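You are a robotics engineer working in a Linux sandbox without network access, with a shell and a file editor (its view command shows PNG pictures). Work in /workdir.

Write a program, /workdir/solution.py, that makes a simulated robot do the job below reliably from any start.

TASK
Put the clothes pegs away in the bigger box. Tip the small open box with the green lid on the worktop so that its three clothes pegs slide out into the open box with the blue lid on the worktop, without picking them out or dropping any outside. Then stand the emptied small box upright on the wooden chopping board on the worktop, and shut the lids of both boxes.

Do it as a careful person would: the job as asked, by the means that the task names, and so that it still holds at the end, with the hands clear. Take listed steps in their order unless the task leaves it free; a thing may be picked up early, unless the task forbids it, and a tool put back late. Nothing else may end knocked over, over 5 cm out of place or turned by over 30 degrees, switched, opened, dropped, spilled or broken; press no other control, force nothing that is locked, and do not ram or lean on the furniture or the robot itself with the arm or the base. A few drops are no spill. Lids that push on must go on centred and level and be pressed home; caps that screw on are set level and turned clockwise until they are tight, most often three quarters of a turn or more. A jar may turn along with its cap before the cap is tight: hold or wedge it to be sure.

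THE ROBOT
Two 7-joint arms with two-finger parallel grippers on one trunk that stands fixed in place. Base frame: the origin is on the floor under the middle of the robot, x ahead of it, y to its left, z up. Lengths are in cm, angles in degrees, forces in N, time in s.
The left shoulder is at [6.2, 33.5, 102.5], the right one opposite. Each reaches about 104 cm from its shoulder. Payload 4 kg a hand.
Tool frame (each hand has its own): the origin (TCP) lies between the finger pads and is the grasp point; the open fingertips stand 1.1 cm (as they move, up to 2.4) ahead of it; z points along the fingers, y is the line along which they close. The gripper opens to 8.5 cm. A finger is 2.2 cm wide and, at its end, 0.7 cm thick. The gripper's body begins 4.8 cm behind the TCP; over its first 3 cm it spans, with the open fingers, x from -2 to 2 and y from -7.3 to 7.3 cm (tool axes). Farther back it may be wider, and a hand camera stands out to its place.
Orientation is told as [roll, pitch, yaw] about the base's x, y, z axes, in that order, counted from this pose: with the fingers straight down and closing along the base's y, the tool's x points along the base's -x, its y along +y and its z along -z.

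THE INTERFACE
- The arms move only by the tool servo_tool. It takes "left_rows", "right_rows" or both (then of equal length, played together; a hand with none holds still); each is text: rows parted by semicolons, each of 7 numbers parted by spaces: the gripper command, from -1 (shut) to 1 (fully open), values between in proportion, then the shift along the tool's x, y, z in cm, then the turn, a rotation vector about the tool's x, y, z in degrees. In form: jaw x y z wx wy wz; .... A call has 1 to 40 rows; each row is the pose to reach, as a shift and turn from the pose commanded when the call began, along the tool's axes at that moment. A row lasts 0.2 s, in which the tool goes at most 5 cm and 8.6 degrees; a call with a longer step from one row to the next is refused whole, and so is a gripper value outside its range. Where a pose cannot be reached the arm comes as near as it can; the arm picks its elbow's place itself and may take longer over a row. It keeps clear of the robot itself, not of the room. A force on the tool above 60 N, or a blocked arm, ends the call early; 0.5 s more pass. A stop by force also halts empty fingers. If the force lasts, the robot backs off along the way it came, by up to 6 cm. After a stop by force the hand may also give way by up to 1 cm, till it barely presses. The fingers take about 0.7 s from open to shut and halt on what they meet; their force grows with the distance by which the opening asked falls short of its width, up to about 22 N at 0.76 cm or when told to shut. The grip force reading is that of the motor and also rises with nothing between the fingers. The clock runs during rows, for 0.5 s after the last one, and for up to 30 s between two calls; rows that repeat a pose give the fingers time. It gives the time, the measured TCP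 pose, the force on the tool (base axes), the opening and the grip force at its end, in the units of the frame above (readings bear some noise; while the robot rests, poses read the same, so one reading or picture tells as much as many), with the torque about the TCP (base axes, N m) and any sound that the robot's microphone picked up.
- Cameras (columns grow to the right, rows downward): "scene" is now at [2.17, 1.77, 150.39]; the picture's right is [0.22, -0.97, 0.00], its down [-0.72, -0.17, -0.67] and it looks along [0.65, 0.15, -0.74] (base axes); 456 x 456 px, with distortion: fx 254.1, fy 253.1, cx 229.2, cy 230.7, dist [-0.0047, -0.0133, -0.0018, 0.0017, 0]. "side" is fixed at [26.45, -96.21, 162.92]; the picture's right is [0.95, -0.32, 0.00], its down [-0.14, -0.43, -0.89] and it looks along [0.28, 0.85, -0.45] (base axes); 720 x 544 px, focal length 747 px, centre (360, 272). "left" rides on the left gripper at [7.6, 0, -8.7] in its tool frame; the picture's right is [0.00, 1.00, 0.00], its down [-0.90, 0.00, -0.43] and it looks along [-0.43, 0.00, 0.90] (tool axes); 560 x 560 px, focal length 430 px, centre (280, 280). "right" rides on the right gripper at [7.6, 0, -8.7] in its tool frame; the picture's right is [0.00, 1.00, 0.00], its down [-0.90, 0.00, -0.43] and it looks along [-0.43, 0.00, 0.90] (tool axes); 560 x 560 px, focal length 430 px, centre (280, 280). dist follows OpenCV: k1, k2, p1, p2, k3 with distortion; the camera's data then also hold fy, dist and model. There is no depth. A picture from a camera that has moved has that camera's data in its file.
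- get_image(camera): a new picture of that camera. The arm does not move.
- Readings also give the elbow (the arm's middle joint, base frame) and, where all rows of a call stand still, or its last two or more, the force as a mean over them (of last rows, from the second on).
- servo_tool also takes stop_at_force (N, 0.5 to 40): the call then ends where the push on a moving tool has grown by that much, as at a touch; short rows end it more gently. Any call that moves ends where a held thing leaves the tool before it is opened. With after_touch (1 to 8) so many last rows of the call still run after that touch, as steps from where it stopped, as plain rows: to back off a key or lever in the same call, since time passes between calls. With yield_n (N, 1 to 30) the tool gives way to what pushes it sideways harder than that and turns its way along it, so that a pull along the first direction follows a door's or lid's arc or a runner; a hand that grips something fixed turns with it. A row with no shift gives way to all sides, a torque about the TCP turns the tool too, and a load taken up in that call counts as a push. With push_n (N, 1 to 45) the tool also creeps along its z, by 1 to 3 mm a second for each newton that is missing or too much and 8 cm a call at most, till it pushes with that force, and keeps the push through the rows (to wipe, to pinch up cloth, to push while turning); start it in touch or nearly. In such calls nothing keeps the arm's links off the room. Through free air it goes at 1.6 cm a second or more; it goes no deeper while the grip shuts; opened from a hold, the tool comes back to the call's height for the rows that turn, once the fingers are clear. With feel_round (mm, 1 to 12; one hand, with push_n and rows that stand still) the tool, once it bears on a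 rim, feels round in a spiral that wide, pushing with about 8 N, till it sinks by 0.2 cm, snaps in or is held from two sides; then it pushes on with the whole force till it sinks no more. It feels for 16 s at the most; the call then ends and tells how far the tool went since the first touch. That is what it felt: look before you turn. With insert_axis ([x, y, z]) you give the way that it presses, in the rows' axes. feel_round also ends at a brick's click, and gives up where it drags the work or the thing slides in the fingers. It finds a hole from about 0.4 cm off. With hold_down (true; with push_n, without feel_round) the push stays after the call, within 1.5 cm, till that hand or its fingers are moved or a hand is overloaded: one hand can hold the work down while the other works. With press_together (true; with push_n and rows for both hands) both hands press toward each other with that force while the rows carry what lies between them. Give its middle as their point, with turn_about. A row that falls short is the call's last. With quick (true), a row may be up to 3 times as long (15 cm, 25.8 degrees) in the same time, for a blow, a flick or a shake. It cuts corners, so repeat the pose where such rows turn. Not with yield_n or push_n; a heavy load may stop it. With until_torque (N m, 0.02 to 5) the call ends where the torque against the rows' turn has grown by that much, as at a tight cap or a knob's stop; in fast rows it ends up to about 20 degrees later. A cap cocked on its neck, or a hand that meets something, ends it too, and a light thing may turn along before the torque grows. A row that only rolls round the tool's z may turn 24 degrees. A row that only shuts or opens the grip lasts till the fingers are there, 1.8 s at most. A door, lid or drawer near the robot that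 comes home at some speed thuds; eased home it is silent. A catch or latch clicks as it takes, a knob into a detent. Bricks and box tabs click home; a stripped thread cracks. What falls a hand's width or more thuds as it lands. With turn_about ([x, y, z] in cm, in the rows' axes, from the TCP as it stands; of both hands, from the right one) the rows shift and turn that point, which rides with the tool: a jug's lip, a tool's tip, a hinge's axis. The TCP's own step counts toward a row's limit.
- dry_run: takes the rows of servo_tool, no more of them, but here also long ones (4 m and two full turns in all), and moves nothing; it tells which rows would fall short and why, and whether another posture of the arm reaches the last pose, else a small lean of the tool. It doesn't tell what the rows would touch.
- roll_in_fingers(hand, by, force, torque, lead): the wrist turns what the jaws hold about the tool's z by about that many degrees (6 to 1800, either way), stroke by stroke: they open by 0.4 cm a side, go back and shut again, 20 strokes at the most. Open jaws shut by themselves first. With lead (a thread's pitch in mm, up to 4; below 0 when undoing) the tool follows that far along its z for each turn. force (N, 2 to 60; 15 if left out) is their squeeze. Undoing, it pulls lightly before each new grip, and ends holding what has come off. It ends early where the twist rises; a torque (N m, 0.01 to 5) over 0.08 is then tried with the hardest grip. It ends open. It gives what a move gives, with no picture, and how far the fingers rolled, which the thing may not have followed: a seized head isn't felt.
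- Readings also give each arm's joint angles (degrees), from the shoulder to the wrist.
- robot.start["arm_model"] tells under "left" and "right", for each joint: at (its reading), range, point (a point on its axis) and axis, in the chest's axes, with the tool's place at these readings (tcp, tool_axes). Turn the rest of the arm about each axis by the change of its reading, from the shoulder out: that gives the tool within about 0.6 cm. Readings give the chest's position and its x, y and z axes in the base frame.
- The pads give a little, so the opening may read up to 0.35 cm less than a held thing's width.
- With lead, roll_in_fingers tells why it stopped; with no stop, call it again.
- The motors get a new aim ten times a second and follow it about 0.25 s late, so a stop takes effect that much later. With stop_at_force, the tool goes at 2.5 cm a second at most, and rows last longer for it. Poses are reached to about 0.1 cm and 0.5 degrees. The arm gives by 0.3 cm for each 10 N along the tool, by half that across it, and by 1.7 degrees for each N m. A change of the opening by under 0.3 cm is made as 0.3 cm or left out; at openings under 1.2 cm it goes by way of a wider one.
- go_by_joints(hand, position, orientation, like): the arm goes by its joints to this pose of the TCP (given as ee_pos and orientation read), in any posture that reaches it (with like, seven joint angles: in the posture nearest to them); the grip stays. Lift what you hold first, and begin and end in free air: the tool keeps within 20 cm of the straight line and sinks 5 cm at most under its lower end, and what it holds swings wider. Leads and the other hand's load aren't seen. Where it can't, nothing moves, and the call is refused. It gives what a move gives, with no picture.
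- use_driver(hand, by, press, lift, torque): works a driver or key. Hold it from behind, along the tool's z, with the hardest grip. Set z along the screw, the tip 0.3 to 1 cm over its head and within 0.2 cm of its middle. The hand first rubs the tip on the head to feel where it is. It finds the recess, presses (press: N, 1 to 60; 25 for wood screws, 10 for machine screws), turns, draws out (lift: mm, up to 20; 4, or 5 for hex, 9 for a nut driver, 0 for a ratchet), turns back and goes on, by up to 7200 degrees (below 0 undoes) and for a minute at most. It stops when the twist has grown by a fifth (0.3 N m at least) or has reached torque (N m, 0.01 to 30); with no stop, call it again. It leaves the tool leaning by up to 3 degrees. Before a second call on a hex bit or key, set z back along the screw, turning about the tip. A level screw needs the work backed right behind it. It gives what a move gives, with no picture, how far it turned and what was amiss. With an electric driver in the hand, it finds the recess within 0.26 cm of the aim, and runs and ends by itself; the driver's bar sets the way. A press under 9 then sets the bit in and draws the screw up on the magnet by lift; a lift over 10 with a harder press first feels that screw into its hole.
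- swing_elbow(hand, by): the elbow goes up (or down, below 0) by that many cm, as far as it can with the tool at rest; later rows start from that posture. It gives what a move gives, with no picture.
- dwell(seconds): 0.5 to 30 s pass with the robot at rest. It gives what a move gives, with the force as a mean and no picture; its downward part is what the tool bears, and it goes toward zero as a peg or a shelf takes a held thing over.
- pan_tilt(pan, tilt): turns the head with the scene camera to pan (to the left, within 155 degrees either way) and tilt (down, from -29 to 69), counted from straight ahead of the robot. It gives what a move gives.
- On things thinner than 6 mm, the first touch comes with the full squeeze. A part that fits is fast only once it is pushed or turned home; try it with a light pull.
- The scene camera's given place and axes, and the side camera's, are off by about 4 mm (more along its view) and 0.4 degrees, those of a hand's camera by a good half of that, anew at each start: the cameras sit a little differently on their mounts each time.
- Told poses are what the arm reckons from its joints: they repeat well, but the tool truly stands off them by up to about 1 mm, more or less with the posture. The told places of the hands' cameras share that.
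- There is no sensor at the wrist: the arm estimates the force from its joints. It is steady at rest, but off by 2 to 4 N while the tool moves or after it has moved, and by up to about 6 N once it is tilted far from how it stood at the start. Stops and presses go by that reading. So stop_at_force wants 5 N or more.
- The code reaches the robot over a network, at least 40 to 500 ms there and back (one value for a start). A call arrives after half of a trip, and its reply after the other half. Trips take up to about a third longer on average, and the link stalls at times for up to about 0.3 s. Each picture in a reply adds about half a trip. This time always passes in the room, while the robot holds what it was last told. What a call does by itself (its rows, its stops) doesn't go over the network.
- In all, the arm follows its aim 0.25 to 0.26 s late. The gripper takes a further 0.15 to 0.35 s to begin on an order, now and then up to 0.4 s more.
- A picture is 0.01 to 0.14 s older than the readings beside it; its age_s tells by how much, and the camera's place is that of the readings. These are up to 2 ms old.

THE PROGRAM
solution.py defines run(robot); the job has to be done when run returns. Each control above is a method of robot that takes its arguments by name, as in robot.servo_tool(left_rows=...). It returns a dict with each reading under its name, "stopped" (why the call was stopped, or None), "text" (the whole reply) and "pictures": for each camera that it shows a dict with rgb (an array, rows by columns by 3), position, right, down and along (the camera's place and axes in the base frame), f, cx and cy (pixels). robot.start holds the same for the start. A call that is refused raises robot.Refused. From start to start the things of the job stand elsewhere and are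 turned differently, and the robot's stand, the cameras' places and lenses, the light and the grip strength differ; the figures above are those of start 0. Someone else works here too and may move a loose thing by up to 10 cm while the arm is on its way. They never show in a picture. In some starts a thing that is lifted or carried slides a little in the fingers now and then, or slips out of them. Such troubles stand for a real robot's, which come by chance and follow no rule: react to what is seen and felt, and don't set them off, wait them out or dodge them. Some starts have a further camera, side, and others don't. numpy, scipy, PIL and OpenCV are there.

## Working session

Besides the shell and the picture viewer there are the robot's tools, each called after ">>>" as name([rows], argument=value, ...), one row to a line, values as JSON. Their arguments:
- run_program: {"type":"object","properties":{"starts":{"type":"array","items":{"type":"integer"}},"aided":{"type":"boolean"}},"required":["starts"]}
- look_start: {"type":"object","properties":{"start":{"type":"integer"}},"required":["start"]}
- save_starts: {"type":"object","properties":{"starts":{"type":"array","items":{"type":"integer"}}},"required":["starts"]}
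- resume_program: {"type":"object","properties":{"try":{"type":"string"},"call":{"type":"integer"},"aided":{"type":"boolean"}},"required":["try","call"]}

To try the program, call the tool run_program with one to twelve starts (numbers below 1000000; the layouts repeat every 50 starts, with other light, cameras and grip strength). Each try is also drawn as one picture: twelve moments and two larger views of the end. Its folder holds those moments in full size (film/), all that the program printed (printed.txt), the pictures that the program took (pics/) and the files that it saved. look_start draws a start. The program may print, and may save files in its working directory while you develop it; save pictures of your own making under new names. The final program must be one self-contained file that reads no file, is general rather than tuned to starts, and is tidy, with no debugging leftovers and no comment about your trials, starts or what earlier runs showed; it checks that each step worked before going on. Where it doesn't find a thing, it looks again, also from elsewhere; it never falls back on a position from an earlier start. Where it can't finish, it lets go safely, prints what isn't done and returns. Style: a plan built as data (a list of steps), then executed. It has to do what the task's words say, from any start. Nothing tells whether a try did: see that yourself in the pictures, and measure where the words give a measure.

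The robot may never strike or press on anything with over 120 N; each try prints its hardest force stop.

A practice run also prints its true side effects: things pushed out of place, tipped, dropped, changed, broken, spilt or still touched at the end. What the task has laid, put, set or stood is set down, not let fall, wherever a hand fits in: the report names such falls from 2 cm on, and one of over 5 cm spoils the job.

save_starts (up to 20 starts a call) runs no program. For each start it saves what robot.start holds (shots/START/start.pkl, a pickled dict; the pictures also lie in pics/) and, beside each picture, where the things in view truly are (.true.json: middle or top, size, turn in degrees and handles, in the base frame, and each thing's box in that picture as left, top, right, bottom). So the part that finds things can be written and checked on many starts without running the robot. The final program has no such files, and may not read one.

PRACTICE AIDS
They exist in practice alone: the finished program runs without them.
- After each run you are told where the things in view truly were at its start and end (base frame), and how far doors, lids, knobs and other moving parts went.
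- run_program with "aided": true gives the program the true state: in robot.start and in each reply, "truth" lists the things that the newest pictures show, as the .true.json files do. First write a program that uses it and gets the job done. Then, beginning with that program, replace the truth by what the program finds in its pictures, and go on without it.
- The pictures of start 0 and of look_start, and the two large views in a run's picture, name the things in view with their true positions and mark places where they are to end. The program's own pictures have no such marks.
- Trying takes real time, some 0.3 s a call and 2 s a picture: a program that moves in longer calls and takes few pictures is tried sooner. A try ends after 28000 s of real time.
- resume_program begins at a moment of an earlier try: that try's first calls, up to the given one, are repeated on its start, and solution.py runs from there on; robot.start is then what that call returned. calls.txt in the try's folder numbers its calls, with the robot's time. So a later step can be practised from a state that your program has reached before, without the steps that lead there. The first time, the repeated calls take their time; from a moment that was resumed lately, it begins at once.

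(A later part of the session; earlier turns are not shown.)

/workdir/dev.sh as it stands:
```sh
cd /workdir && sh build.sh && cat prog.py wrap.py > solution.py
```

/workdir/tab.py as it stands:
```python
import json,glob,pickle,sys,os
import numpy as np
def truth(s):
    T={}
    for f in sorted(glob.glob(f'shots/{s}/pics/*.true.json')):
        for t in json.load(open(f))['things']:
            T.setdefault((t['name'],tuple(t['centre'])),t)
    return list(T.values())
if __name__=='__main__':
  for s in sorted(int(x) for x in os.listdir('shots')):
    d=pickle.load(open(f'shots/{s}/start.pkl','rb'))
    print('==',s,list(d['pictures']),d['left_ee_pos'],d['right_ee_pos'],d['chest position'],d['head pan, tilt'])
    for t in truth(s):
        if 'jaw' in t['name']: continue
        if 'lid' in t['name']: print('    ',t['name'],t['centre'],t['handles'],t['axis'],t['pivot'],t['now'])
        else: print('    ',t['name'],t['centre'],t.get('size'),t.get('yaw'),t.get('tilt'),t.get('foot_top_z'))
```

```bash
cd /workdir; sed -n 1,300p src/e_job.py
```

```text
# ---------------------------------------------------------------- the job

def park_pose(arm):
    """Out of the way, with the hand's camera looking over the worktop."""
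    return pointing((42, 38 * arm.outward, 133), -38 * arm.outward, 28)


class Job:
    """What is known about the room and the job, and the steps that carry the job on."""

    def __init__(self, robot):
        self.robot = robot
        self.readings = dict(robot.start)
        self.arms = {name: Arm(robot, self.readings, name) for name in HANDS}
        self.first_views = {name: View(picture, self.outline()) for name, picture in robot.start['pictures'].items()}
        self.offsets = {name: finger_offsets(self.first_views[name], self.arms[name].pose) for name in HANDS}
        self.parks = {name: list(arm.postures(park_pose(arm))) for name, arm in self.arms.items()}
        self.room = None
        self.surveyed = self.emptied = self.stood = self.cleared = False
        self.lids_touched, self.shut = set(), set()
        self.holder = None      # the arm that has the small box in its end grip
        self.side = 1           # the side of that hand on which the lid is
        self.grip = None        # that tool's pose in the small box's frame
        self.pourings = self.resettings = 0

    # ------------------------------------------------------------ looking

    def outline(self):
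        return np.vstack([arm.shape(arm.joints, hand_shape(arm.width / 4.25 - 1)) for arm in self.arms.values()])

    def view(self, camera):
        seen = self.robot.get_image(camera=camera)['pictures'][camera], self.outline(), self.first_views[camera].tint
        if camera not in HANDS:
            return View(*seen)
        if self.arms[camera].width > 8.4:
            self.offsets[camera] += finger_offsets(View(*seen), self.arms[camera].pose)
        return View(*seen, float(np.median(self.offsets[camera])) if self.offsets[camera] else None)

    def look(self):
        return [self.view(camera) for camera in self.first_views]

    def other_looks(self, target, free):
        """Views of a target with the free hands out of the way, and then with one looking from place after place."""
        self.readings.update(self.robot.pan_tilt(pan=0.5 * math.degrees(math.atan2(target[1], target[0])), tilt=48))
        self.park(*free)
        yield self.look()
        for yaw, aside in ((-30, 0), (40, 0), (-50, -15), (10, 25)):
            poses = [pointing(target + [0, aside, 0], yaw + change, pitch) @ turn('y', -20) @ shift(z=-distance)
                     for change in (0, -25, 25) for pitch in (55, 40) for distance in (30, 42)]
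            ways = [Way(0.5 * i, [pose], [arm.name for arm in free]) for i, pose in enumerate(poses)
                    if self.room.clearance(hand_shape(OPEN), [pose]) > 4]
            for _, _, arm, joints in self.rank(ways)[:8]:
                route = self.free_way(arm, joints)
                if route is not None:
                    arm.swing(route)
                    views = self.look()
                    self.park(arm)
                    yield views
                    break

    def search(self, what, finder, views=None, about=None, busy=None):
        """What the finder makes of the views; failing that, of others. A busy arm stays where it is."""
        free = [arm for arm in self.arms.values() if arm not in (busy, self.holder)]
        target = np.array([self.room.edge + 25, 0, WORKTOP]) if about is None else about
        for seen in itertools.chain([views or self.look()], self.other_looks(target, free)):
            found = finder(seen)
            if found is not None:
                return found
        raise Setback(f'the {what} is not to be seen')

    def locate(self, which, views=None, busy=None):
        """Find a box anew, and tell whether it is about where it was last known."""
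        known = getattr(self.room, which)
        box = known or {'small': SMALL_BOX, 'lunch': LUNCH_BOX}[which]
        levels = (WORKTOP, BOARD_TOP) if which == 'small' else (WORKTOP,)
        angles = LID_ANGLES if which in self.lids_touched else (box.lid,)
        box = self.search(box.name, lambda seen: find_box(seen, box, levels, angles, self.room),
                          views, known and known.position, busy)
        setattr(self.room, which, box)
        distance, angle = gap(known.pose, box.pose) if known else (0, 0)
        return distance < 2.0 and angle < 8 and abs(box.lid - (known or box).lid) < 15

    def locate_board(self, views=None):
        self.room.board = self.search('chopping board', find_board, views)

    def confirm(self, arm, views=None):
        """Before a hand goes in: make sure that nothing has been moved since its way was planned."""
        views = views or self.look()
        moved = [which for which in ('lunch', 'small') if not (self.holder and which == 'small')
                 and not self.locate(which, views, arm)]
        if moved:
            raise Setback(f'the {getattr(self.room, moved[0]).name} is no longer where it was')

    # ------------------------------------------------------------ moving

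    def other(self, arm):
        return next(other for other in self.arms.values() if other is not arm)

    def arm_gaps(self, arm, postures, hand=None, others=None):
        """For each posture, the least gap between the arm and the room, the other arm or itself.

        The hand counts against the room only if its shape is given.
        """
        theirs = self.other(arm).shape(self.other(arm).joints if others is None else others, SLIM_HAND)
        spheres = np.stack([arm.shape(joints, SLIM_HAND if hand is None else hand) for joints in postures])
        points, radii = spheres[..., :3], spheres[..., 3]
        apart = (np.linalg.norm(points[..., None, :] - theirs[:, :3], axis=-1) - theirs[:, 3]).min(-1) - 3.5 - radii
        folded = np.linalg.norm(points[:, 10:, None] - points[:, None, :4], axis=-1).min(2) - radii[:, 10:] - 8.0
        if hand is None:
            points, radii = points[:, :10], radii[:, :10]
        clear = np.minimum(self.room.distance(points) - radii, np.maximum(self.room.back_distance(points) - radii, 1.6))
        return np.min([clear.min(1), apart.min(1), folded.min(1)], 0)

    def parked(self, arm):
        return gap(arm.pose, park_pose(arm))[0] < 3

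    def strain(self, arm, poses, joints):
        """How hard it is for the arm to follow the poses from this posture; None if it cannot."""
        path, other = arm.track(poses, joints), self.other(arm)
        others = other.joints if self.parked(other) else self.parks[other.name][0]
        if path is None or self.arm_gaps(arm, [*path[::2], path[-1]], others=others).min() < 0.5:
            return None
        haste = np.abs(np.diff(path, axis=0, prepend=path[:1])).max()
        return 0.15 * max(0, 25 - arm.slack(path)) + 0.1 * max(0, haste - 16)

    def able(self, poses):
        """The hands that could follow the poses."""
        return [name for name, arm in self.arms.items()
                if any(self.strain(arm, poses, joints) is not None for joints in arm.postures(poses[0]))]

    def free_way(self, arm, goal):
        """Postures through which the empty hand swings clear of everything to the goal, or None."""
        hand, start = hand_shape(arm.jaw)[::2], arm.joints
        stops = [start, goal, *self.parks[arm.name]]
        for end, (back, up) in itertools.product((start, goal), ((0, 10), (10, 2), (10, 12), (22, 12))):
            tool = arm.chain(end)[0]
            track = arm.track([tool, shift(-back, 0, up) @ tool], end)
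            stops += [] if track is None else [track[-1]]
        low, high = np.minimum(start, goal) - 20, np.maximum(start, goal) + 20
        low[:4], high[:4] = (-60, -20, -40, 70), (90, 30, 20, 125)
        stops += list(np.random.default_rng(0).uniform(np.maximum(low, arm.low + 8), np.minimum(high, arm.high - 8), (150, 7)))
        gaps = self.arm_gaps(arm, stops, hand)
        if gaps[1] < -0.3:
            return None
        margins = np.minimum(3.0, gaps - 0.3)
        margins[2:][gaps[2:] < 1.5] = np.inf
        stops = np.array(stops)
        lengths = np.linalg.norm((stops[:, None] - stops) * [1, 1, 0.6, 1, 0.5, 0.7, 0.25], axis=-1) + 10
        queue, reached = [(0.0, 0.0, [0])], set()
        for _ in range(1500):
            if not queue:
                break
            _, length, way = heapq.heappop(queue)
            last = way[-1]
            if last in reached:
                continue
            if last:
                line = np.linspace(*stops[way[-2:]], 3 + int(lengths[way[-2], last] / 6))
                needed = np.minimum(3.0, np.linspace(*margins[way[-2:]], len(line)))
                if (self.arm_gaps(arm, line, hand) < needed).any():
                    continue
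            if last == 1:
                return list(stops[way[1:]])
            reached.add(last)
            for stop in np.flatnonzero(np.isfinite(margins)):
                so_far = length + lengths[last, stop]
                heapq.heappush(queue, (so_far + 1.5 * lengths[stop, 1] * (stop != 1), so_far, [*way, stop]))
        return None

    def park(self, *arms):
        for arm in arms:
            if self.parked(arm):
                continue
            postures = sorted(self.parks[arm.name], key=lambda joints: np.abs(joints - arm.joints).sum())
            way = next(filter(None, (self.free_way(arm, joints) for joints in postures[:2])), None)
            if way is None:
                raise Setback(f'the {arm.name} arm has no clear way back')
            arm.swing(way)

    def rank(self, ways, limit=250):
        """The ways that an arm can follow, as (cost, way, arm, first posture), the cheapest first."""
        ranked = []
        for way in itertools.islice(ways, limit):
            if len(ranked) > 3 and way.cost > ranked[0][0]:
                break
            for arm in (self.arms[name] for name in way.hands):
                for joints in arm.postures(way.poses[0]):
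                    strain = self.strain(arm, way.poses, joints)
                    if strain is not None:
                        ranked.append((way.cost + strain + 0.004 * np.abs(joints - arm.joints).max(), way, arm, joints))
            ranked.sort(key=lambda entry: entry[0])
        return ranked

    def go_to_start(self, ways, purpose, jaw=OPEN, ranked=None):
        """Choose the best of the ways and bring its hand to its first pose."""
        for _, way, arm, joints in (ranked or self.rank(sorted(ways, key=lambda w: w.cost)))[:12]:
            self.park(self.other(arm))
            route = self.strain(arm, way.poses, joints) is not None and self.free_way(arm, joints)
            if route:
                arm.swing(route)
                if arm.jaw != jaw:
                    arm.grip(jaw)
                return arm, way
        raise Setback(f'no arm can {purpose}')

    def set_down(self, arm, pose):
        """Lower what the hand holds until it bears on what is below."""
        arm.follow([shift(z=0.8) @ pose], step=1.5)
        arm.follow([shift(z=-0.25) @ pose], step=0.15, force=8)

    # ------------------------------------------------------------ the small box in the hand

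    def feel_grip(self, view=None):
        """Make sure that the small box is in the hand, and see how it sits there."""
        arm = self.holder
        if not 7.3 < arm.width < 8.3:
            self.holder = None
            arm.grip(OPEN)
            raise Setback('the small box is not in the hand')
        view, tool, small = view or self.view(arm.name), arm.pose, self.room.small
        fits = []
        for pitch in (0, -12, 12, -24, 24):
            def moved(v, pitch=pitch):
                slid = shift(v[0], v[1], v[2]) @ turn('y', pitch + v[3]) @ turn('x', v[4])
                return replace(small, pose=tool @ slid @ inverse(self.grip), lid=small.lid + v[5])
            fits.append(fit_lid([view], moved(np.zeros(6)), moved, [1.0, 0.1, 1.0, 10.0, 1.0, 1.5]))
            if fits[0].support >= 40:
                break
        fit = max(fits, key=lambda fit: fit.support)
        if fit.support >= 15:
            self.grip = inverse(fit.box.pose) @ tool
        return replace(small, pose=tool @ inverse(self.grip))

    def carry(self, ways):
        """Carry the small box to the first pose of the best way that its arm can go on with, if there is one."""
        arm, rest = self.holder, replace(self.room, small=None)
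        shape, best = loaded_shape(self.room.small, self.grip), None
        for way in ways:
            if best and way.cost > best[0]:
                break
            if next(arm.postures(way.poses[0]), None) is None:
                continue
            for route in carry_routes(rest, shape, arm.pose, way.poses[0], inverse(self.grip)):
                strain = self.strain(arm, [arm.pose, *route, *way.poses], arm.joints)
                if strain is not None and (best is None or way.cost + strain < best[0]):
                    best = way.cost + strain, way, route
        if best is not None:
            arm.follow(best[2], step=2.5, swing=5.0)

    def put_down(self):
        """Stand the small box on a free part of the worktop."""
        small = self.room.small = self.feel_grip()
        stands = (pose for yaw in (heading(small.pose @ facing(self.side)), 0, -30, 30)
                  for pose in itertools.islice(free_stands(self.room, self.side, yaw), 8))
        way = self.carry(Way(0.1 * i, [shift(z=3) @ pose @ self.grip], detail=pose) for i, pose in enumerate(stands))
        if way is None:
            raise Setback('there is no room to put the small box down')
        self.set_down(self.holder, way.detail @ self.grip)
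        self.release()

    def release(self):
        """Open the hand and draw it away from the small box."""
        arm, self.holder = self.holder, None
        box = replace(self.room.small, pose=arm.pose @ inverse(self.grip))
        self.room.small = replace(box, pose=shift(*box.position) @ turn('z', heading(box.pose)))
        arm.grip(OPEN)
        away = self.room.small.pose @ facing(self.side)
        arm.follow([away @ shift(x, 0, z) @ inverse(away) @ arm.pose for x, z in END_APPROACH[1::-1]], step=1.5)

    def move_by_rim(self, goals):
        """Pinch the small box's front wall and stand the box at the first goal that can be reached."""
        ways = [replace(way, cost=way.cost + rank) for rank, goal in enumerate(goals) for way in rim_moves(self.room, goal)]
        arm, way = self.go_to_start(ways, 'move the small box by its rim', AJAR)
        self.confirm(arm)
        grip, goal = way.detail
        start, route = self.room.small.pose @ grip, way.poses[2:-1]
        arm.follow([shift(z=3) @ start])
        try:
            if arm.follow([start], step=0.6, force=10):
                raise Setback('the fingers met something above the rim')
            arm.grip(SHUT)
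            if not 0.08 < arm.width < 0.8:
                raise Setback('the fingers missed the rim')
            arm.follow(route[:-1], step=2.0, swing=6.0)
            self.set_down(arm, route[-1])
            self.room.small = replace(self.room.small, pose=goal)
        finally:
            arm.grip(AJAR)
            arm.follow([shift(z=6) @ arm.pose])

    # ------------------------------------------------------------ the steps

    def survey(self):
        edge = find_edge(list(self.first_views.values()))
        self.room = Room(edge or 32.0)
        self.park(*self.arms.values())
        views = self.look()
        if edge is None:
            self.room.edge = self.search("worktop's edge", find_edge, views)
```

```bash
cd /workdir; sed -n 300,600p src/e_job.py; cat wrap.py
```

```text
            self.room.edge = self.search("worktop's edge", find_edge, views)
        self.locate_board(views)
        self.locate('lunch', views)
        self.locate('small', views)
        self.surveyed = True

    def grips(self, side):
        """Ways to the end grip: where the small box stands, and at a few places where it could be stood."""
        room = self.room

        def approach(stand, cost):
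            poses = end_approach(replace(room.small, pose=stand), side)
            clear = replace(room, small=None).clearance(hand_shape(OPEN), poses) > 0.05
            hands = self.able(poses) if clear and abs(heading(stand @ facing(side))) < 100 else ()
            return hands and Way(cost, poses, hands, stand if cost else None)

        ways = [approach(room.small.pose, 0.0)]
        for yaw in (0, -30, 30, -60, 60):
            anew = (approach(stand, 4.0 + 3 * self.resettings + 0.01 * abs(yaw))
                    for stand in itertools.islice(free_stands(room, side, yaw), 12))
            ways.append(next((way for way in anew if way and any(
                self.able(move.poses) for move in rim_moves(room, way.detail))), None))
        return filter(None, ways)

    def courses(self):
        """Ways to grip the small box, carry it to the lunch box and tip it, the cheapest first."""
        rest, pairs, able = replace(self.room, small=None), [], {}
        for side in (1, -1):
            pairs += itertools.product(self.grips(side), pours(self.room, self.room.small, side, end_grip(side)), [side])
        for grip, pour, side in sorted(pairs, key=lambda pair: pair[0].cost + pair[1].cost):
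            if id(pour) not in able:
                able[id(pour)] = self.able(pour.poses)
            hands = [hand for hand in grip.hands if hand in able[id(pour)]]
            shape = loaded_shape(self.room.small, end_grip(side))
            routes = carry_routes(rest, shape, grip.poses[-1], pour.poses[0], inverse(end_grip(side)))
            for route in routes if hands else ():
                yield Way(grip.cost + pour.cost, [*grip.poses, *route, *pour.poses], hands, (side, grip.detail))

    def take(self):
        """Take the small box by one end, first standing it anew if the pour needs that."""
        ranked = self.rank(self.courses())
        if not ranked:
            self.surveyed = False
            raise Setback('no arm can tip the small box over the lunch box')
        if ranked[0][1].detail[1] is not None:
            self.move_by_rim([ranked[0][1].detail[1]])
            self.resettings += 1
            self.locate('small')
            return
        arm, way = self.go_to_start(None, 'grip the small box', ranked=[r for r in ranked if r[1].detail[1] is None])
        side = way.detail[0]
        self.confirm(arm)
        arm.follow(end_approach(self.room.small, side)[:2], step=2.0)
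        try:
            self.confirm(arm)
            arm.follow(end_approach(self.room.small, side)[1:2])
            if arm.follow(end_approach(self.room.small, side)[2:], step=0.5, force=12):
                raise Setback('the hand met something on its way round the small box')
            arm.grip(SHUT)
            self.holder, self.side, self.grip = arm, side, end_grip(side)
            self.feel_grip()
            distance, angle = gap(self.grip, end_grip(side))
            if distance > 1.2 or angle > 10:
                raise Setback('the small box sits badly in the hand')
        except Setback:
            self.holder = None
            arm.grip(OPEN)
            arm.follow(way.poses[1::-1], step=1.5)
            self.locate('small')
            raise

    def pour(self):
        arm = self.holder
        self.feel_grip()
        rolls = (*POUR_ROLLS[:-1], POUR_ROLLS[-1] + 8 * min(self.pourings, 2))
        way = self.carry(pours(self.room, self.room.small, self.side, self.grip, rolls))
        if way is None:
            self.put_down()
            raise Setback(f'the {arm.name} arm cannot tip the small box over the lunch box')
        lunch, grip, views = self.room.lunch, self.grip, self.look()
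        self.feel_grip(views[list(self.first_views).index(arm.name)])
        self.confirm(arm, views)
        distance, angle = gap(grip, self.grip)
        if distance > 0.6 or angle > 4:
            raise Setback('the small box has slid in the fingers')
        poses = [self.room.lunch.pose @ inverse(lunch.pose) @ pose for pose in way.poses]
        self.pourings += 1
        try:
            arm.follow(poses[:4], step=1.0, swing=5.0)
            arm.follow(poses[4:] + [poses[-1]] * 4, step=0.6, swing=2.2)
        finally:
            if 7.3 < arm.width:
                nearest = int(np.argmin([gap(arm.pose, pose)[1] for pose in poses]))
                arm.follow(poses[nearest::-1], step=1.5)
        view = self.view(arm.name)
        if peg_share([view], self.feel_grip(view)) > 0.03:
            raise Setback('a peg is still in the small box')
        self.emptied = True

    def good_stands(self, side):
        """The stands on the board where a hand could get at the small box's lid."""
        for cost, pose in board_stands(self.room, self.room.small, side):
            there = replace(self.room, small=replace(self.room.small, pose=pose))
            if there.small.lid < LID_HANDOVER + 20 or any(self.able(way.poses) for way in lid_pinches(there)):
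                yield cost, pose

    def restand(self):
        self.move_by_rim([pose for side in (1, -1) for _, pose in itertools.islice(self.good_stands(side), 4)])

    def stand(self):
        small = self.room.small
        if self.holder is None:
            self.locate('small')
            self.locate_board()
            if not self.room.on_board(self.room.small, 1.0):
                self.restand()
        else:
            self.feel_grip()
            level = end_grip(self.side)
            level[:3, 3] = self.grip[:3, 3]
            ways = (Way(cost, [shift(z=3) @ pose @ level], detail=pose) for cost, pose in self.good_stands(self.side))
            way = self.carry(ways)
            if way is None:
                self.put_down()
                raise Setback('the hand that had the small box cannot reach the board')
            self.locate_board()
            if not self.room.on_board(replace(small, pose=way.detail), 2.0):
                raise Setback('the board is no longer where it was')
            self.feel_grip()
            self.set_down(self.holder, way.detail @ level)
            self.release()
        self.locate('small')
        if self.room.small.position[2] < BOARD_TOP - 0.5 or not self.room.on_board(self.room.small, 0.5):
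            raise Setback('the small box does not stand on the board')
        self.stood = True

    def turn_small_lid(self):
        """The light box would slide away from a push, so its lid is held and turned."""
        arm, way = self.go_to_start(list(lid_pinches(self.room)), 'reach the green lid', AJAR)
        self.confirm(arm)
        poses = lid_pinch(self.room.small, *way.detail)
        self.lids_touched.add('small')
        try:
            arm.follow([poses[0], poses[1] @ shift(z=-4)])
            if arm.follow([poses[1]], step=0.6, force=10):
                raise Setback('the fingers met the green lid')
            arm.grip(SHUT)
            arm.follow(poses[1:-1], step=1.0, swing=5.0)
            self.room.small = replace(self.room.small, lid=LID_HANDOVER)
        finally:
            arm.grip(AJAR - 0.25)
            arm.follow([arm.pose @ shift(z=-6)], step=1.5)
        self.locate('small')

    def push_lid(self, which):
        box = getattr(self.room, which)
        arm, way = self.go_to_start(list(lid_pushes(self.room, box)), f'reach the {box.colour} lid', SHUT)
        self.confirm(arm)
        box = getattr(self.room, which)
        poses = lid_push(box, way.detail)[0]
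        self.lids_touched.add(which)
        try:
            arm.follow(poses[:1], step=1.5)
            touched = arm.follow(poses[1:-1], step=0.5, force=14) or arm.follow([shift(z=-2.2) @ poses[-1]], step=0.2, force=9)
            pressed = touched and arm.pose[2, 3] < poses[-1][2, 3] + 0.3
            setattr(self.room, which, replace(box, lid=0.0))
        finally:
            arm.follow([shift(z=4) @ arm.pose @ shift(z=-3)])
        self.park(arm)
        self.locate(which)
        if not pressed or abs(getattr(self.room, which).lid) > 8:
            raise Setback(f'the {box.colour} lid has not shut')
        self.shut.add(which)

    def shut_small(self):
        if self.room.small.lid > LID_HANDOVER + 20:
            self.turn_small_lid()
        if self.room.small.lid > LID_HANDOVER + 20:
            raise Setback('the green lid has not turned')
        self.push_lid('small')

    def shut_lunch(self):
        self.locate('lunch')
        self.push_lid('lunch')

    def clear(self):
        """Take the hands away, and see that everything is as it should be."""
        self.park(*self.arms.values())
        views = self.look()
        self.locate_board(views)
        for which in ('small', 'lunch'):
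            self.locate(which, views)
            if abs(getattr(self.room, which).lid) > 8:
                self.shut.discard(which)
        self.stood = self.room.on_board(self.room.small, 0.0)
        self.cleared = self.stood and len(self.shut) == 2

    def give_up(self):
        """Stand the small box down if it is in a hand, and take the hands away."""
        if self.holder is not None:
            self.put_down()
        self.park(*self.arms.values())


# ---------------------------------------------------------------- the plan

@dataclass(frozen=True)
class Step:
    text: str
    action: object
    done: object
    tries: int


PLAN = [
    Step('find the boxes and the board', Job.survey, lambda job: job.surveyed, 3),
    Step('take the small box', Job.take, lambda job: job.emptied or job.holder is not None, 9),
    Step('tip the pegs into the lunch box', Job.pour, lambda job: job.emptied, 8),
    Step('stand the small box on the board', Job.stand, lambda job: job.stood, 6),
    Step('shut the small box', Job.shut_small, lambda job: 'small' in job.shut, 6),
    Step('shut the lunch box', Job.shut_lunch, lambda job: 'lunch' in job.shut, 6),
    Step('take the hands away and check', Job.clear, lambda job: job.cleared, 3),
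]


def run(robot):
    """Always do the first step of the plan that is not done, until all are or one has no tries left."""
    job = Job(robot)
    tries = {step: step.tries for step in PLAN}
    while undone := [step for step in PLAN if not step.done(job)]:
        step = undone[0]
        if not tries[step]:
            try:
                job.give_up()
            except (Setback, robot.Refused) as trouble:
                print(f'while letting go: {trouble}')
            print('Not done: ' + '; '.join(step.text for step in undone) + '.')
            return
        tries[step] -= 1
        try:
            step.action(job)
        except (Setback, robot.Refused) as trouble:
            print(f'{step.text}: {trouble}')
    print('The pegs are in the lunch box, the small box stands on the board and both lids are shut.')


# ---- development wrapper
np.set_printoptions(precision=1,suppress=True,linewidth=220)
_run=run
def run(robot):
    import time,traceback
    f=open('log.txt','w');S={'t':0,'truth':{},'pic':0,'n':0}
    def L(*a): print(f"[{S['n']:3d} {S['t']:6.1f}]",*a,file=f,flush=True)
    def note(o):
        S['n']+=1
        S['t']=o.get('time',S['t'])
        for t in o.get('truth') or []:
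            if t['name']!='clothes peg': S['truth'][t['name']]=t
        if o.get('truth'): S['pegs']=[t['centre'] for t in o['truth'] if t['name']=='clothes peg']
    note(robot.start);S['n']=0
    class R:
        Refused=robot.Refused
        start=robot.start
        def __getattr__(s,n):
            def g(**k):
                try: o=getattr(robot,n)(**k)
                except robot.Refused as e: L(n,'REFUSED',e);raise
                note(o);return o
            return g
        def get_image(s,camera):
            o=robot.get_image(camera=camera);note(o);S['pic']+=1;L('   pic',S['pic'],camera);return o
        def go_by_joints(s,**k):
            try: o=robot.go_by_joints(**k)
            except robot.Refused as e: L('joints REFUSED',k['hand'],np.array(k['like']),e);raise
            note(o);h=k['hand'];q=np.array(o[h+'_joint angles'])
            L('   joints',h[0],np.array(o[h+'_ee_pos']),q,'dq %.0f'%np.abs(q-k['like']).max(),o['stopped'] or '');return o
        def servo_tool(s,**k):
            h='left' if 'left_rows' in k else 'right';a=S['job'].arms[h];p0=a.pose;q0=a.joints
            rows=[list(map(float,r.split())) for r in k[h+'_rows'].split(';')]
            try: o=robot.servo_tool(**k)
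            except robot.Refused as e: L('servo REFUSED',e);raise
            note(o)
            ps=[p0@from_vectors(r[1:4],r[4:]) for r in rows];tr=a.track([p0,*ps],q0);q=np.array(o[h+'_joint angles'])
            heard=[l for l in o['text'].split('\n') if 'heard' in l]
            L('   servo',h[0],len(rows),'j%.1f'%rows[-1][0],np.array(o[h+'_ee_pos']),'err',np.array(o[h+'_ee_pos'])-ps[-1][:3,3],'F',np.array(o[h+'_ft_force']),'w',o[h+'_width'],q,'dq',None if tr is None else '%.0f'%np.abs(q-tr[-1]).max(),{x:y for x,y in k.items() if 'rows' not in x} or '',(o['stopped'] or '')[:90],*heard)
            return o
    def wrapm(name,after=None):
        old=getattr(Job,name)
        def new(s,*a,**k):
            S['job']=s;t=time.process_time()
            r=old(s,*a,**k)
            if after: after(s,r,a,k,time.process_time()-t)
            return r
        setattr(Job,name,new)
    def cmp(box,which):
        n={'small':'snack box','lunch':'lunch box'}[which];t=S['truth'].get(n);l=S['truth'].get(n+' lid')
        e=''
        if t: e=f"ERR {box.position[:2]-t['centre'][:2]} {wrap(heading(box.pose)-t['yaw']):.1f} lid {l and round(box.lid-l['now'],1)} tilt {t['tilt']}"
        return f"{which} {box.position} {heading(box.pose):.1f} lid {box.lid:.1f} {e}"
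    wrapm('locate',lambda s,r,a,k,t:L('  locate',r,cmp(getattr(s.room,a[0]),a[0]),'%.1fs'%t))
    def ab(s,r,a,k,t):
        b=S['truth'].get('bamboo chopping board');L('  board',s.room.board[:2,3],round(heading(s.room.board)),b and (b['centre'][:2],b['yaw']),'edge',s.room.edge)
    wrapm('locate_board',ab)
    def fg(s,r,a,k,t):
        d=inverse(end_grip(s.side))@s.grip;tt=S['truth'].get('snack box')
        L('  grip',d[:3,3],rotation_vector(d),tt and place(r.pose,[0,0,2.25])-tt['centre'],'pegs',S.get('pegs'))
    wrapm('feel_grip',fg)
    def gs(s,r,a,k,t):
        z=r[1].poses[0][:3,2];L('  way',a[1],r[0].name,'c%.1f'%r[1].cost,'yaw %.0f pitch %.0f'%(math.degrees(math.atan2(z[1],z[0])),-math.degrees(math.asin(max(-1,z[2])))),'%.1fs'%t)
    wrapm('go_to_start',gs)
    wrapm('carry',lambda s,r,a,k,t:r and L('  carry','reach over the lunch box' if len(r.poses)>1 else 'to board','c%.1f'%r.cost,r.detail if isinstance(r.detail,tuple) else '','%.1fs'%t))
    global peg_share,PLAN
    ops=peg_share
    def ps(*a):
        r=ops(*a);L('  peg share %.3f'%r);return r
    peg_share=ps
    def st(step):
        def act(job):
            S['job']=job;L('STEP',step.text)
            try: step.action(job)
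            except Exception as e: L('SETBACK',e);raise
        return replace(step,action=act)
    PLAN=[st(s) for s in PLAN]
    try: _run(R())
    except Exception: L(traceback.format_exc());raise
    finally: L('END');print('time',S['t'],'calls',S['n'])
```

```bash
cd /workdir; cat mall.sh; cat summ.py; sh dev.sh; time python3 mock.py 1 3 5 2>&1 | tail -30
```

```text
cd /workdir; sh build.sh
export OMP_NUM_THREADS=1 OPENBLAS_NUM_THREADS=1
python3 mock.py $(seq 0 2 39) > /tmp/m0.txt 2>&1 &
python3 mock.py $(seq 1 2 39) > /tmp/m1.txt 2>&1
wait
python3 - <<'P'
import re
t=open('/tmp/m0.txt').read()+open('/tmp/m1.txt').read()
b=re.split(r'\n(?=\d)',t)
for x in sorted(b,key=lambda x:int(x.split()[0]) if x[0].isdigit() else 99): print(x.rstrip()[:420])
P
import sys,glob,re
import numpy as np
for d in sorted(glob.glob(f'/workdir/runs/{sys.argv[1]}*'),key=lambda d:int(d.split('start')[-1])):
    t=open(d+'/log.txt',errors='replace').read();o=[]
    errs=[];dq=0
    for l in t.split('\n'):
        b=re.sub(r' +',' ',l[13:]).strip();n=l[1:4].strip()
        if b.startswith('way'): o.append(re.sub(r'way (\w+) .*?(\w+ lid|rim|box|elsewhere) (\w)\w+ (c\S+) yaw (\S+) pitch (\S+).*',r'\1/\2:\3 \4 y\5 p\6',b))
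        elif b.startswith('carry'): o.append(re.sub(r'carry .* (lunch box|board|down) (.*) \S+s$',r'\1 \2',b))
        elif b.startswith(('SETBACK','servo REF','joints REF')) or 'Error' in b: o.append(f'\n   !![{n}] '+b[:150]+'\n  ')
        elif b.startswith('peg share') and float(b.split()[-1])>0.003: o.append(b)
        elif b.startswith('locate False'): o.append(f'[{n}]MOVED')
        if 'heard' in b: o.append(f'[{n}]'+b.split('heard:')[1].strip())
        m=re.search(r'ERR \[ *(\S+) +(\S+) *\] (\S+) lid (\S+)',b)
        if m:
            e=[float(x) if x!='None' else 0 for x in m.groups()];errs.append(e)
            if np.hypot(*e[:2])>0.8 or abs(e[2])>3 or abs(e[3])>4: o.append(f'\n   ??[{n}] '+b[:110]+'\n  ')
        m=re.match(r'grip \[(.*?)\] \[(.*?)\]',b)
        if m:
            p,r=(np.array(x.split(),float) for x in m.groups())
            if np.linalg.norm(p)>0.7 or np.linalg.norm(r)>3: o.append(f'[{n}]grip{p}{r}')
        if b.startswith('servo') and 'REF' not in b:
            F=np.array(re.search(r'F \[(.*?)\]',b).group(1).split(),float)
            if np.linalg.norm(F)>9: o.append(f'[{n}]F{np.linalg.norm(F):.0f}')
            m=re.search(r'dq (\S+)',b).group(1)
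            if m=='None' or float(m)>10: o.append(f'[{n}]dq{m}')
    e=np.abs(errs).max(0) if errs else ''
    print(d.split('/')[-1],' | '.join(o),'maxerr',e)
1 23s n52 grip:l c6.6 y0 p23 h6 | POUR (1, -80, 4, 1.0) c6.6 z7.8 s4 | put 1.2 | green:l c0.6 y-59 p27 h1 | green:l c0.0 y-30 p62 h3 | blue:r c0.0 y45 p62 h1
3 14s n62 grip:r c9.7 y0 p23 h7 | POUR (1, 40, 22, 1.1) c9.7 z10.7 s22 | put 0.6 | green:l c1.5 y-13 p61 h6 | green:l c0.0 y30 p76 h4 | blue:r c0.6 y15 p50 h4
5 71s n68 move:r c0.0 y180 p90 h3 | grip:r c4.7 y0 p23 h6 | POUR (1, 70, 4, 2.6) c4.7 z10.2 s4 | put 5.2 | green:r c0.9 y52 p40 h3 | green:r c0.0 y75 p62 h4 | blue:r c0.0 y75 p76 h2
real	1m48.063s
user	1m46.583s
sys	0m0.209s
```

>>> run_program(starts=[1,3,5,6,7,8], aided=true)

```text
start 1: the program ran to its end; ended at 257 s after 145 calls; force stops 0; side effects: none; picture: runs/014_start1/film.png
truly, at the start (base frame, cm): snack box middle [47.0, 5.0, 94.2], turned 0.0 degrees; lunch box middle [50.5, -18.3, 95.0], turned 166.0 degrees; clothes peg middle [47.0, 7.0, 92.9], turned 0.0 degrees; clothes peg middle [47.0, 5.0, 92.9], turned 0.0 degrees; clothes peg middle [47.0, 3.0, 92.9], turned 0.0 degrees; bamboo chopping board middle [50.3, 44.0, 92.6], turned -109.0 degrees; snack box lid middle [47.0, 10.9, 100.4], turned to 115.0 degrees (shut 0.0, open 115.0); lunch box lid middle [48.3, -26.7, 103.7], turned to 115.0 degrees (shut 0.0, open 115.0); clothes peg jaw middle [47.0, 7.0, 93.8], turned to -0.0 degrees (shut 0.0, open 13.0); clothes peg jaw middle [47.0, 5.0, 93.8], turned to -0.0 degrees (shut 0.0, open 13.0); clothes peg jaw middle [47.0, 3.0, 93.8], turned to -0.0 degrees (shut 0.0, open 13.0); sticky note middle [59.0, 1.5, 150.5], turned -90.0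 degrees
truly, at the end (base frame, cm): snack box middle [50.3, 43.6, 95.5], turned 60.0 degrees; lunch box middle [50.5, -18.2, 95.0], turned 166.0 degrees; clothes peg middle [53.7, -23.1, 93.5], turned 170.0 degrees; clothes peg middle [47.4, -20.4, 92.9], turned -17.0 degrees; clothes peg middle [49.0, -17.0, 92.9], turned -17.0 degrees; bamboo chopping board middle [50.3, 44.0, 92.6], turned -109.0 degrees; snack box lid middle [50.4, 43.6, 98.1], turned to -0.0 degrees (shut 0.0, open 115.0); lunch box lid middle [50.6, -18.1, 98.3], turned to -0.0 degrees (shut 0.0, open 115.0); red checked tea towel middle [55.8, -58.2, 136.2], its own corners [[55.0, -53.6, 121.7], [54.4, -62.2, 120.7], [56.2, -63.0, 121.2], [55.8, -54.2, 120.5]], 6% lying open; sticky note middle [59.0, 1.5, 150.5], turned -90.0 degrees; clothes peg jaw middle [47.7, -19.6, 92.9], turned to -0.0 degrees (shut 0.0, open 13.0); clothes peg jaw middle [53.7, -23.1, 92.6], turned to -0.0 degrees (shut 0.0, open 13.0)
truly, parts that move: snack box lid turns from 0 (shut) to 115 (open) degrees: 115 at the start, -0 to 115 on the way, -0 at the end; lunch box lid turns from 0 (shut) to 115 (open) degrees: 115 at the start, -0 to 115 on the way, -0 at the end; clothes peg jaw turns from 0 (shut) to 13 (open) degrees: -0 at the start, -0 to -0 on the way, -0 at the end; clothes peg jaw turns from 0 (shut) to 13 (open) degrees: -0 at the start, -0 to -0 on the way, -0 at the end; clothes peg jaw turns from 0 (shut) to 13 (open) degrees: -0 at the start, -0 to -0 on the way, -0 at the end; lid turns from 0 (shut) to 82 (open) degrees: -0 at the start, -0 to -0 on the way, -0 at the end; food box cupboard drawer slides from 0 (shut) to 410 (open) mm: 0 at the start, 0 to 0 on the way, 0 at the end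; bowl cupboard drawer slides from 0 (shut) to 410 (open) mm: 0 at the start, 0 to 0 on the way, 0 at the end
The pegs are in the lunch box, the small box stands on the board and both lids are shut.
time 253.1 calls 145

start 3: the program ran to its end; ended at 392 s after 267 calls; force stops 0; side effects: none; picture: runs/014_start3/film.png
truly, at the start (base frame, cm): snack box middle [47.0, 0.0, 94.2], turned 0.0 degrees; lunch box middle [67.7, -16.0, 95.0], turned 56.0 degrees; clothes peg middle [47.0, 2.0, 92.9], turned 0.0 degrees; clothes peg middle [47.0, 0.0, 92.9], turned 0.0 degrees; clothes peg middle [47.0, -2.0, 92.9], turned 0.0 degrees; bamboo chopping board middle [43.7, 40.7, 92.6], turned -90.0 degrees; snack box lid middle [47.0, 5.9, 100.4], turned to 115.0 degrees (shut 0.0, open 115.0); lunch box lid middle [60.5, -11.2, 103.7], turned to 115.0 degrees (shut 0.0, open 115.0); clothes peg jaw middle [47.0, 2.0, 93.8], turned to -0.0 degrees (shut 0.0, open 13.0); clothes peg jaw middle [47.0, -2.0, 93.8], turned to -0.0 degrees (shut 0.0, open 13.0); clothes peg jaw middle [47.0, 0.0, 93.8], turned to -0.0 degrees (shut 0.0, open 13.0); sticky note middle [58.9, -3.5, 150.5], turned -90.0 degrees
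truly, at the end (base frame, cm): snack box middle [59.5, 11.8, 94.2], turned 45.0 degrees; lunch box middle [67.7, -16.0, 95.0], turned 56.0 degrees; clothes peg middle [70.3, -14.0, 93.9], turned 95.0 degrees; clothes peg middle [72.0, -14.7, 92.9], turned 16.0 degrees; clothes peg middle [65.9, -13.4, 93.5], turned 90.0 degrees; bamboo chopping board middle [43.7, 40.7, 92.6], turned -90.0 degrees; snack box lid middle [55.3, 16.0, 100.4], turned to 115.0 degrees (shut 0.0, open 115.0); lunch box lid middle [60.5, -11.2, 103.7], turned to 115.0 degrees (shut 0.0, open 115.0); red checked tea towel middle [55.8, -63.2, 136.2], its own corners [[55.0, -58.6, 121.7], [54.4, -67.2, 120.7], [56.2, -68.0, 121.2], [55.8, -59.2, 120.5]], 6% lying open; sticky note middle [58.9, -3.5, 150.5], turned -90.0 degrees
truly, parts that move: snack box lid turns from 0 (shut) to 115 (open) degrees: 115 at the start, 114.8 to 115 on the way, 115 at the end; lunch box lid turns from 0 (shut) to 115 (open) degrees: 115 at the start, 115 to 115 on the way, 115 at the end; clothes peg jaw turns from 0 (shut) to 13 (open) degrees: -0 at the start, -0 to -0 on the way, -0 at the end; clothes peg jaw turns from 0 (shut) to 13 (open) degrees: -0 at the start, -0 to -0 on the way, -0 at the end; clothes peg jaw turns from 0 (shut) to 13 (open) degrees: -0 at the start, -0 to -0 on the way, -0 at the end; bowl cupboard drawer slides from 0 (shut) to 410 (open) mm: 0 at the start, 0 to 0 on the way, 0 at the end; food box cupboard drawer slides from 0 (shut) to 410 (open) mm: 0 at the start, 0 to 0 on the way, 0 at the end; clothes peg jaw turns from 0 (shut) to 13 (open) degrees: -0 at the start, -0 to -0 on the way, -0 at the end
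stand the small box on the board: the chopping board is not to be seen
stand the small box on the board: the chopping board is not to be seen
stand the small box on the board: the chopping board is not to be seen
stand the small box on the board: the chopping board is not to be seen
stand the small box on the board: the chopping board is not to be seen
stand the small box on the board: the chopping board is not to be seen
Not done: stand the small box on the board; shut the small box; shut the lunch box; take the hands away and check.
time 391.7 calls 267

start 5: the program ran to its end; ended at 309 s after 168 calls; force stops 0; side effects: none; picture: runs/014_start5/film.png
truly, at the start (base frame, cm): snack box middle [52.0, -5.0, 94.2], turned 0.0 degrees; lunch box middle [43.9, -23.1, 95.0], turned 67.0 degrees; clothes peg middle [52.0, -3.0, 92.9], turned 0.0 degrees; clothes peg middle [52.0, -5.0, 92.9], turned 0.0 degrees; clothes peg middle [52.0, -7.0, 92.9], turned 0.0 degrees; bamboo chopping board middle [57.2, 25.7, 92.6], turned 6.0 degrees; snack box lid middle [52.0, 0.9, 100.4], turned to 115.0 degrees (shut 0.0, open 115.0); lunch box lid middle [35.9, -19.7, 103.7], turned to 115.0 degrees (shut 0.0, open 115.0); clothes peg jaw middle [52.0, -3.0, 93.8], turned to -0.0 degrees (shut 0.0, open 13.0); clothes peg jaw middle [52.0, -5.0, 93.8], turned to -0.0 degrees (shut 0.0, open 13.0); clothes peg jaw middle [52.0, -7.0, 93.8], turned to -0.0 degrees (shut 0.0, open 13.0); sticky note middle [64.0, -8.5, 150.5], turned -90.0 degrees
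truly, at the end (base frame, cm): snack box middle [56.8, 19.3, 95.5], turned 74.0 degrees; lunch box middle [44.0, -23.2, 95.0], turned 67.0 degrees; bamboo chopping board middle [57.2, 25.7, 92.6], turned 6.0 degrees; snack box lid middle [56.9, 19.2, 98.1], turned to -0.0 degrees (shut 0.0, open 115.0); lunch box lid middle [44.1, -23.2, 98.3], turned to -0.0 degrees (shut 0.0, open 115.0); red checked tea towel middle [60.8, -68.2, 136.2], its own corners [[60.0, -63.6, 121.7], [59.4, -72.2, 120.7], [61.2, -73.0, 121.2], [60.8, -64.2, 120.5]], 6% lying open; sticky note middle [64.0, -8.5, 150.5], turned -90.0 degrees; clothes peg jaw middle [45.6, -24.2, 92.6], turned to -0.0 degrees (shut 0.0, open 13.0); clothes peg jaw middle [47.0, -24.4, 92.6], turned to -0.0 degrees (shut 0.0, open 13.0); clothes peg jaw middle [48.8, -24.7, 92.6], turned to -0.0 degrees (shut 0.0, open 13.0)
truly, parts that move: snack box lid turns from 0 (shut) to 115 (open) degrees: 115 at the start, -0 to 115 on the way, -0 at the end; lunch box lid turns from 0 (shut) to 115 (open) degrees: 115 at the start, -0 to 115 on the way, -0 at the end; clothes peg jaw turns from 0 (shut) to 13 (open) degrees: -0 at the start, -0 to -0 on the way, -0 at the end; clothes peg jaw turns from 0 (shut) to 13 (open) degrees: -0 at the start, -0 to -0 on the way, -0 at the end; clothes peg jaw turns from 0 (shut) to 13 (open) degrees: -0 at the start, -0 to -0 on the way, -0 at the end; food box cupboard drawer slides from 0 (shut) to 410 (open) mm: 0 at the start, 0 to 0 on the way, 0 at the end; bowl cupboard drawer slides from 0 (shut) to 410 (open) mm: 0 at the start, 0 to 0 on the way, 0 at the end; clothes peg jaw turns from 0 (shut) to 13 (open) degrees: -0 at the start, -0 to -0 on the way,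 -0 at the end
tip the pegs into the lunch box: the lunch box is no longer where it was
tip the pegs into the lunch box: the lunch box is no longer where it was
The pegs are in the lunch box, the small box stands on the board and both lids are shut.
time 305.3 calls 168

start 6: the program ran to its end; ended at 549 s after 357 calls; force stops 0; side effects: none; picture: runs/014_start6/film.png
truly, at the start (base frame, cm): snack box middle [52.0, 0.0, 94.2], turned 0.0 degrees; lunch box middle [77.6, -18.8, 95.0], turned 149.0 degrees; clothes peg middle [52.0, 2.0, 92.9], turned 0.0 degrees; clothes peg middle [52.0, 0.0, 92.9], turned 0.0 degrees; clothes peg middle [52.0, -2.0, 92.9], turned 0.0 degrees; bamboo chopping board middle [54.3, 39.8, 92.6], turned -120.0 degrees; snack box lid middle [52.0, 5.9, 100.4], turned to 115.0 degrees (shut 0.0, open 115.0); lunch box lid middle [73.1, -26.2, 103.7], turned to 115.0 degrees (shut 0.0, open 115.0); clothes peg jaw middle [52.0, 2.0, 93.8], turned to -0.0 degrees (shut 0.0, open 13.0); clothes peg jaw middle [52.0, 0.0, 93.8], turned to -0.0 degrees (shut 0.0, open 13.0); clothes peg jaw middle [52.0, -2.0, 93.8], turned to -0.0 degrees (shut 0.0, open 13.0)
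truly, at the end (base frame, cm): snack box middle [67.2, 12.0, 94.2], turned 14.0 degrees; lunch box middle [77.6, -18.8, 95.0], turned 149.0 degrees; clothes peg middle [75.5, -23.0, 94.2], turned -31.0 degrees; clothes peg middle [75.8, -22.3, 93.6], turned -31.0 degrees; clothes peg middle [76.7, -20.0, 92.9], turned -31.0 degrees; bamboo chopping board middle [54.3, 39.8, 92.6], turned -120.0 degrees; snack box lid middle [65.8, 17.7, 100.4], turned to 115.0 degrees (shut 0.0, open 115.0); lunch box lid middle [73.1, -26.3, 103.7], turned to 115.0 degrees (shut 0.0, open 115.0); red checked tea towel middle [60.8, -63.2, 136.2], its own corners [[60.0, -58.6, 121.7], [59.4, -67.2, 120.7], [61.2, -68.0, 121.2], [60.8, -59.2, 120.5]], 6% lying open; sticky note middle [63.9, -3.5, 150.5], turned -90.0 degrees
truly, parts that move: snack box lid turns from 0 (shut) to 115 (open) degrees: 115 at the start, 114.7 to 115 on the way, 115 at the end; lunch box lid turns from 0 (shut) to 115 (open) degrees: 115 at the start, 115 to 115 on the way, 115 at the end; clothes peg jaw turns from 0 (shut) to 13 (open) degrees: -0 at the start, -0 to -0 on the way, -0 at the end; clothes peg jaw turns from 0 (shut) to 13 (open) degrees: -0 at the start, -0 to -0 on the way, -0 at the end; clothes peg jaw turns from 0 (shut) to 13 (open) degrees: -0 at the start, -0 to -0 on the way, -0 at the end; food box cupboard drawer slides from 0 (shut) to 410 (open) mm: 0 at the start, 0 to 0 on the way, 0 at the end; bowl cupboard drawer slides from 0 (shut) to 410 (open) mm: 0 at the start, 0 to 0 on the way, 0 at the end; clothes peg jaw turns from 0 (shut) to 13 (open) degrees: -0 at the start, -0 to -0 on the way, -0 at the end
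stand the small box on the board: the chopping board is not to be seen
stand the small box on the board: the chopping board is not to be seen
stand the small box on the board: the chopping board is not to be seen
stand the small box on the board: the chopping board is not to be seen
stand the small box on the board: the chopping board is not to be seen
stand the small box on the board: the chopping board is not to be seen
Not done: stand the small box on the board; shut the small box; shut the lunch box; take the hands away and check.
time 548.6 calls 357

start 7: the program ran to its end; ended at 199 s after 124 calls; force stops 0; side effects: none; picture: runs/014_start7/film.png
truly, at the start (base frame, cm): snack box middle [52.0, -5.0, 94.2], turned 0.0 degrees; lunch box middle [72.2, -21.8, 95.0], turned 155.0 degrees; clothes peg middle [52.0, -3.0, 92.9], turned 0.0 degrees; clothes peg middle [52.0, -5.0, 92.9], turned 0.0 degrees; clothes peg middle [52.0, -7.0, 92.9], turned 0.0 degrees; bamboo chopping board middle [59.4, 42.5, 92.6], turned -7.0 degrees; snack box lid middle [52.0, 0.9, 100.4], turned to 115.0 degrees (shut 0.0, open 115.0); lunch box lid middle [68.5, -29.7, 103.7], turned to 115.0 degrees (shut 0.0, open 115.0); clothes peg jaw middle [52.0, -3.0, 93.8], turned to -0.0 degrees (shut 0.0, open 13.0); clothes peg jaw middle [52.0, -5.0, 93.8], turned to -0.0 degrees (shut 0.0, open 13.0); clothes peg jaw middle [52.0, -7.0, 93.8], turned to -0.0 degrees (shut 0.0, open 13.0)
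truly, at the end (base frame, cm): snack box middle [59.5, 42.4, 95.5], turned 61.0 degrees; lunch box middle [72.3, -21.7, 95.0], turned 155.0 degrees; clothes peg middle [66.8, -24.7, 92.9], turned -24.0 degrees; clothes peg middle [67.4, -22.3, 92.9], turned -24.0 degrees; clothes peg middle [67.9, -22.3, 93.9], turned 31.0 degrees; bamboo chopping board middle [59.4, 42.5, 92.6], turned -7.0 degrees; snack box lid middle [59.6, 42.3, 98.1], turned to -0.0 degrees (shut 0.0, open 115.0); lunch box lid middle [72.3, -21.6, 98.3], turned to -0.0 degrees (shut 0.0, open 115.0)
truly, parts that move: snack box lid turns from 0 (shut) to 115 (open) degrees: 115 at the start, -0 to 115 on the way, -0 at the end; lunch box lid turns from 0 (shut) to 115 (open) degrees: 115 at the start, -0 to 115 on the way, -0 at the end; clothes peg jaw turns from 0 (shut) to 13 (open) degrees: -0 at the start, -0 to -0 on the way, -0 at the end; clothes peg jaw turns from 0 (shut) to 13 (open) degrees: -0 at the start, -0 to -0 on the way, -0 at the end; clothes peg jaw turns from 0 (shut) to 13 (open) degrees: -0 at the start, -0 to -0 on the way, -0 at the end; lid turns from 0 (shut) to 82 (open) degrees: -0 at the start, -0 to -0 on the way, -0 at the end; food box cupboard drawer slides from 0 (shut) to 410 (open) mm: 0 at the start, 0 to 0 on the way, 0 at the end; bowl cupboard drawer slides from 0 (shut) to 410 (open) mm: 0 at the start, 0 to 0 on the way, 0 at the end
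The pegs are in the lunch box, the small box stands on the board and both lids are shut.
time 197.0 calls 124

start 8: the program ran to its end; ended at 235 s after 136 calls; force stops 0; side effects: none; picture: runs/014_start8/film.png
truly, at the start (base frame, cm): snack box middle [52.0, 0.0, 94.2], turned 0.0 degrees; lunch box middle [59.4, -31.1, 95.0], turned 146.0 degrees; clothes peg middle [52.0, 2.0, 92.9], turned 0.0 degrees; clothes peg middle [52.0, 0.0, 92.9], turned 0.0 degrees; clothes peg middle [52.0, -2.0, 92.9], turned 0.0 degrees; bamboo chopping board middle [54.9, 37.9, 92.6], turned 161.0 degrees; snack box lid middle [52.0, 5.9, 100.4], turned to 115.0 degrees (shut 0.0, open 115.0); lunch box lid middle [54.5, -38.3, 103.7], turned to 115.0 degrees (shut 0.0, open 115.0); clothes peg jaw middle [52.0, 2.0, 93.8], turned to -0.0 degrees (shut 0.0, open 13.0); clothes peg jaw middle [52.0, 0.0, 93.8], turned to -0.0 degrees (shut 0.0, open 13.0); clothes peg jaw middle [52.0, -2.0, 93.8], turned to -0.0 degrees (shut 0.0, open 13.0); sticky note middle [63.9, -3.5, 150.5], turned -90.0 degrees
truly, at the end (base frame, cm): snack box middle [55.3, 37.6, 95.5], turned -165.0 degrees; lunch box middle [59.4, -31.0, 95.0], turned 146.0 degrees; clothes peg middle [62.9, -27.2, 93.5], turned 146.0 degrees; clothes peg middle [61.9, -27.9, 93.5], turned 144.0 degrees; clothes peg middle [60.7, -29.0, 93.5], turned 142.0 degrees; bamboo chopping board middle [54.9, 37.9, 92.6], turned 161.0 degrees; snack box lid middle [55.3, 37.8, 98.1], turned to -0.0 degrees (shut 0.0, open 115.0); lunch box lid middle [59.5, -30.9, 98.3], turned to -0.0 degrees (shut 0.0, open 115.0); red checked tea towel middle [60.8, -63.2, 136.2], its own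 corners [[60.0, -58.6, 121.7], [59.4, -67.2, 120.7], [61.2, -68.0, 121.2], [60.8, -59.2, 120.5]], 6% lying open; sticky note middle [63.9, -3.5, 150.5], turned -90.0 degrees
truly, parts that move: snack box lid turns from 0 (shut) to 115 (open) degrees: 115 at the start, -0 to 115 on the way, -0 at the end; lunch box lid turns from 0 (shut) to 115 (open) degrees: 115 at the start, -0 to 115 on the way, -0 at the end; clothes peg jaw turns from 0 (shut) to 13 (open) degrees: -0 at the start, -0 to -0 on the way, -0 at the end; clothes peg jaw turns from 0 (shut) to 13 (open) degrees: -0 at the start, -0 to -0 on the way, -0 at the end; clothes peg jaw turns from 0 (shut) to 13 (open) degrees: -0 at the start, -0 to -0 on the way, -0 at the end; food box cupboard drawer slides from 0 (shut) to 410 (open) mm: 0 at the start, 0 to 0 on the way, 0 at the end; bowl cupboard drawer slides from 0 (shut) to 410 (open) mm: 0 at the start, 0 to 0 on the way, 0 at the end; clothes peg jaw turns from 0 (shut) to 13 (open) degrees: -0 at the start, -0 to -0 on the way, -0 at the end
The pegs are in the lunch box, the small box stands on the board and both lids are shut.
time 232.6 calls 136
```

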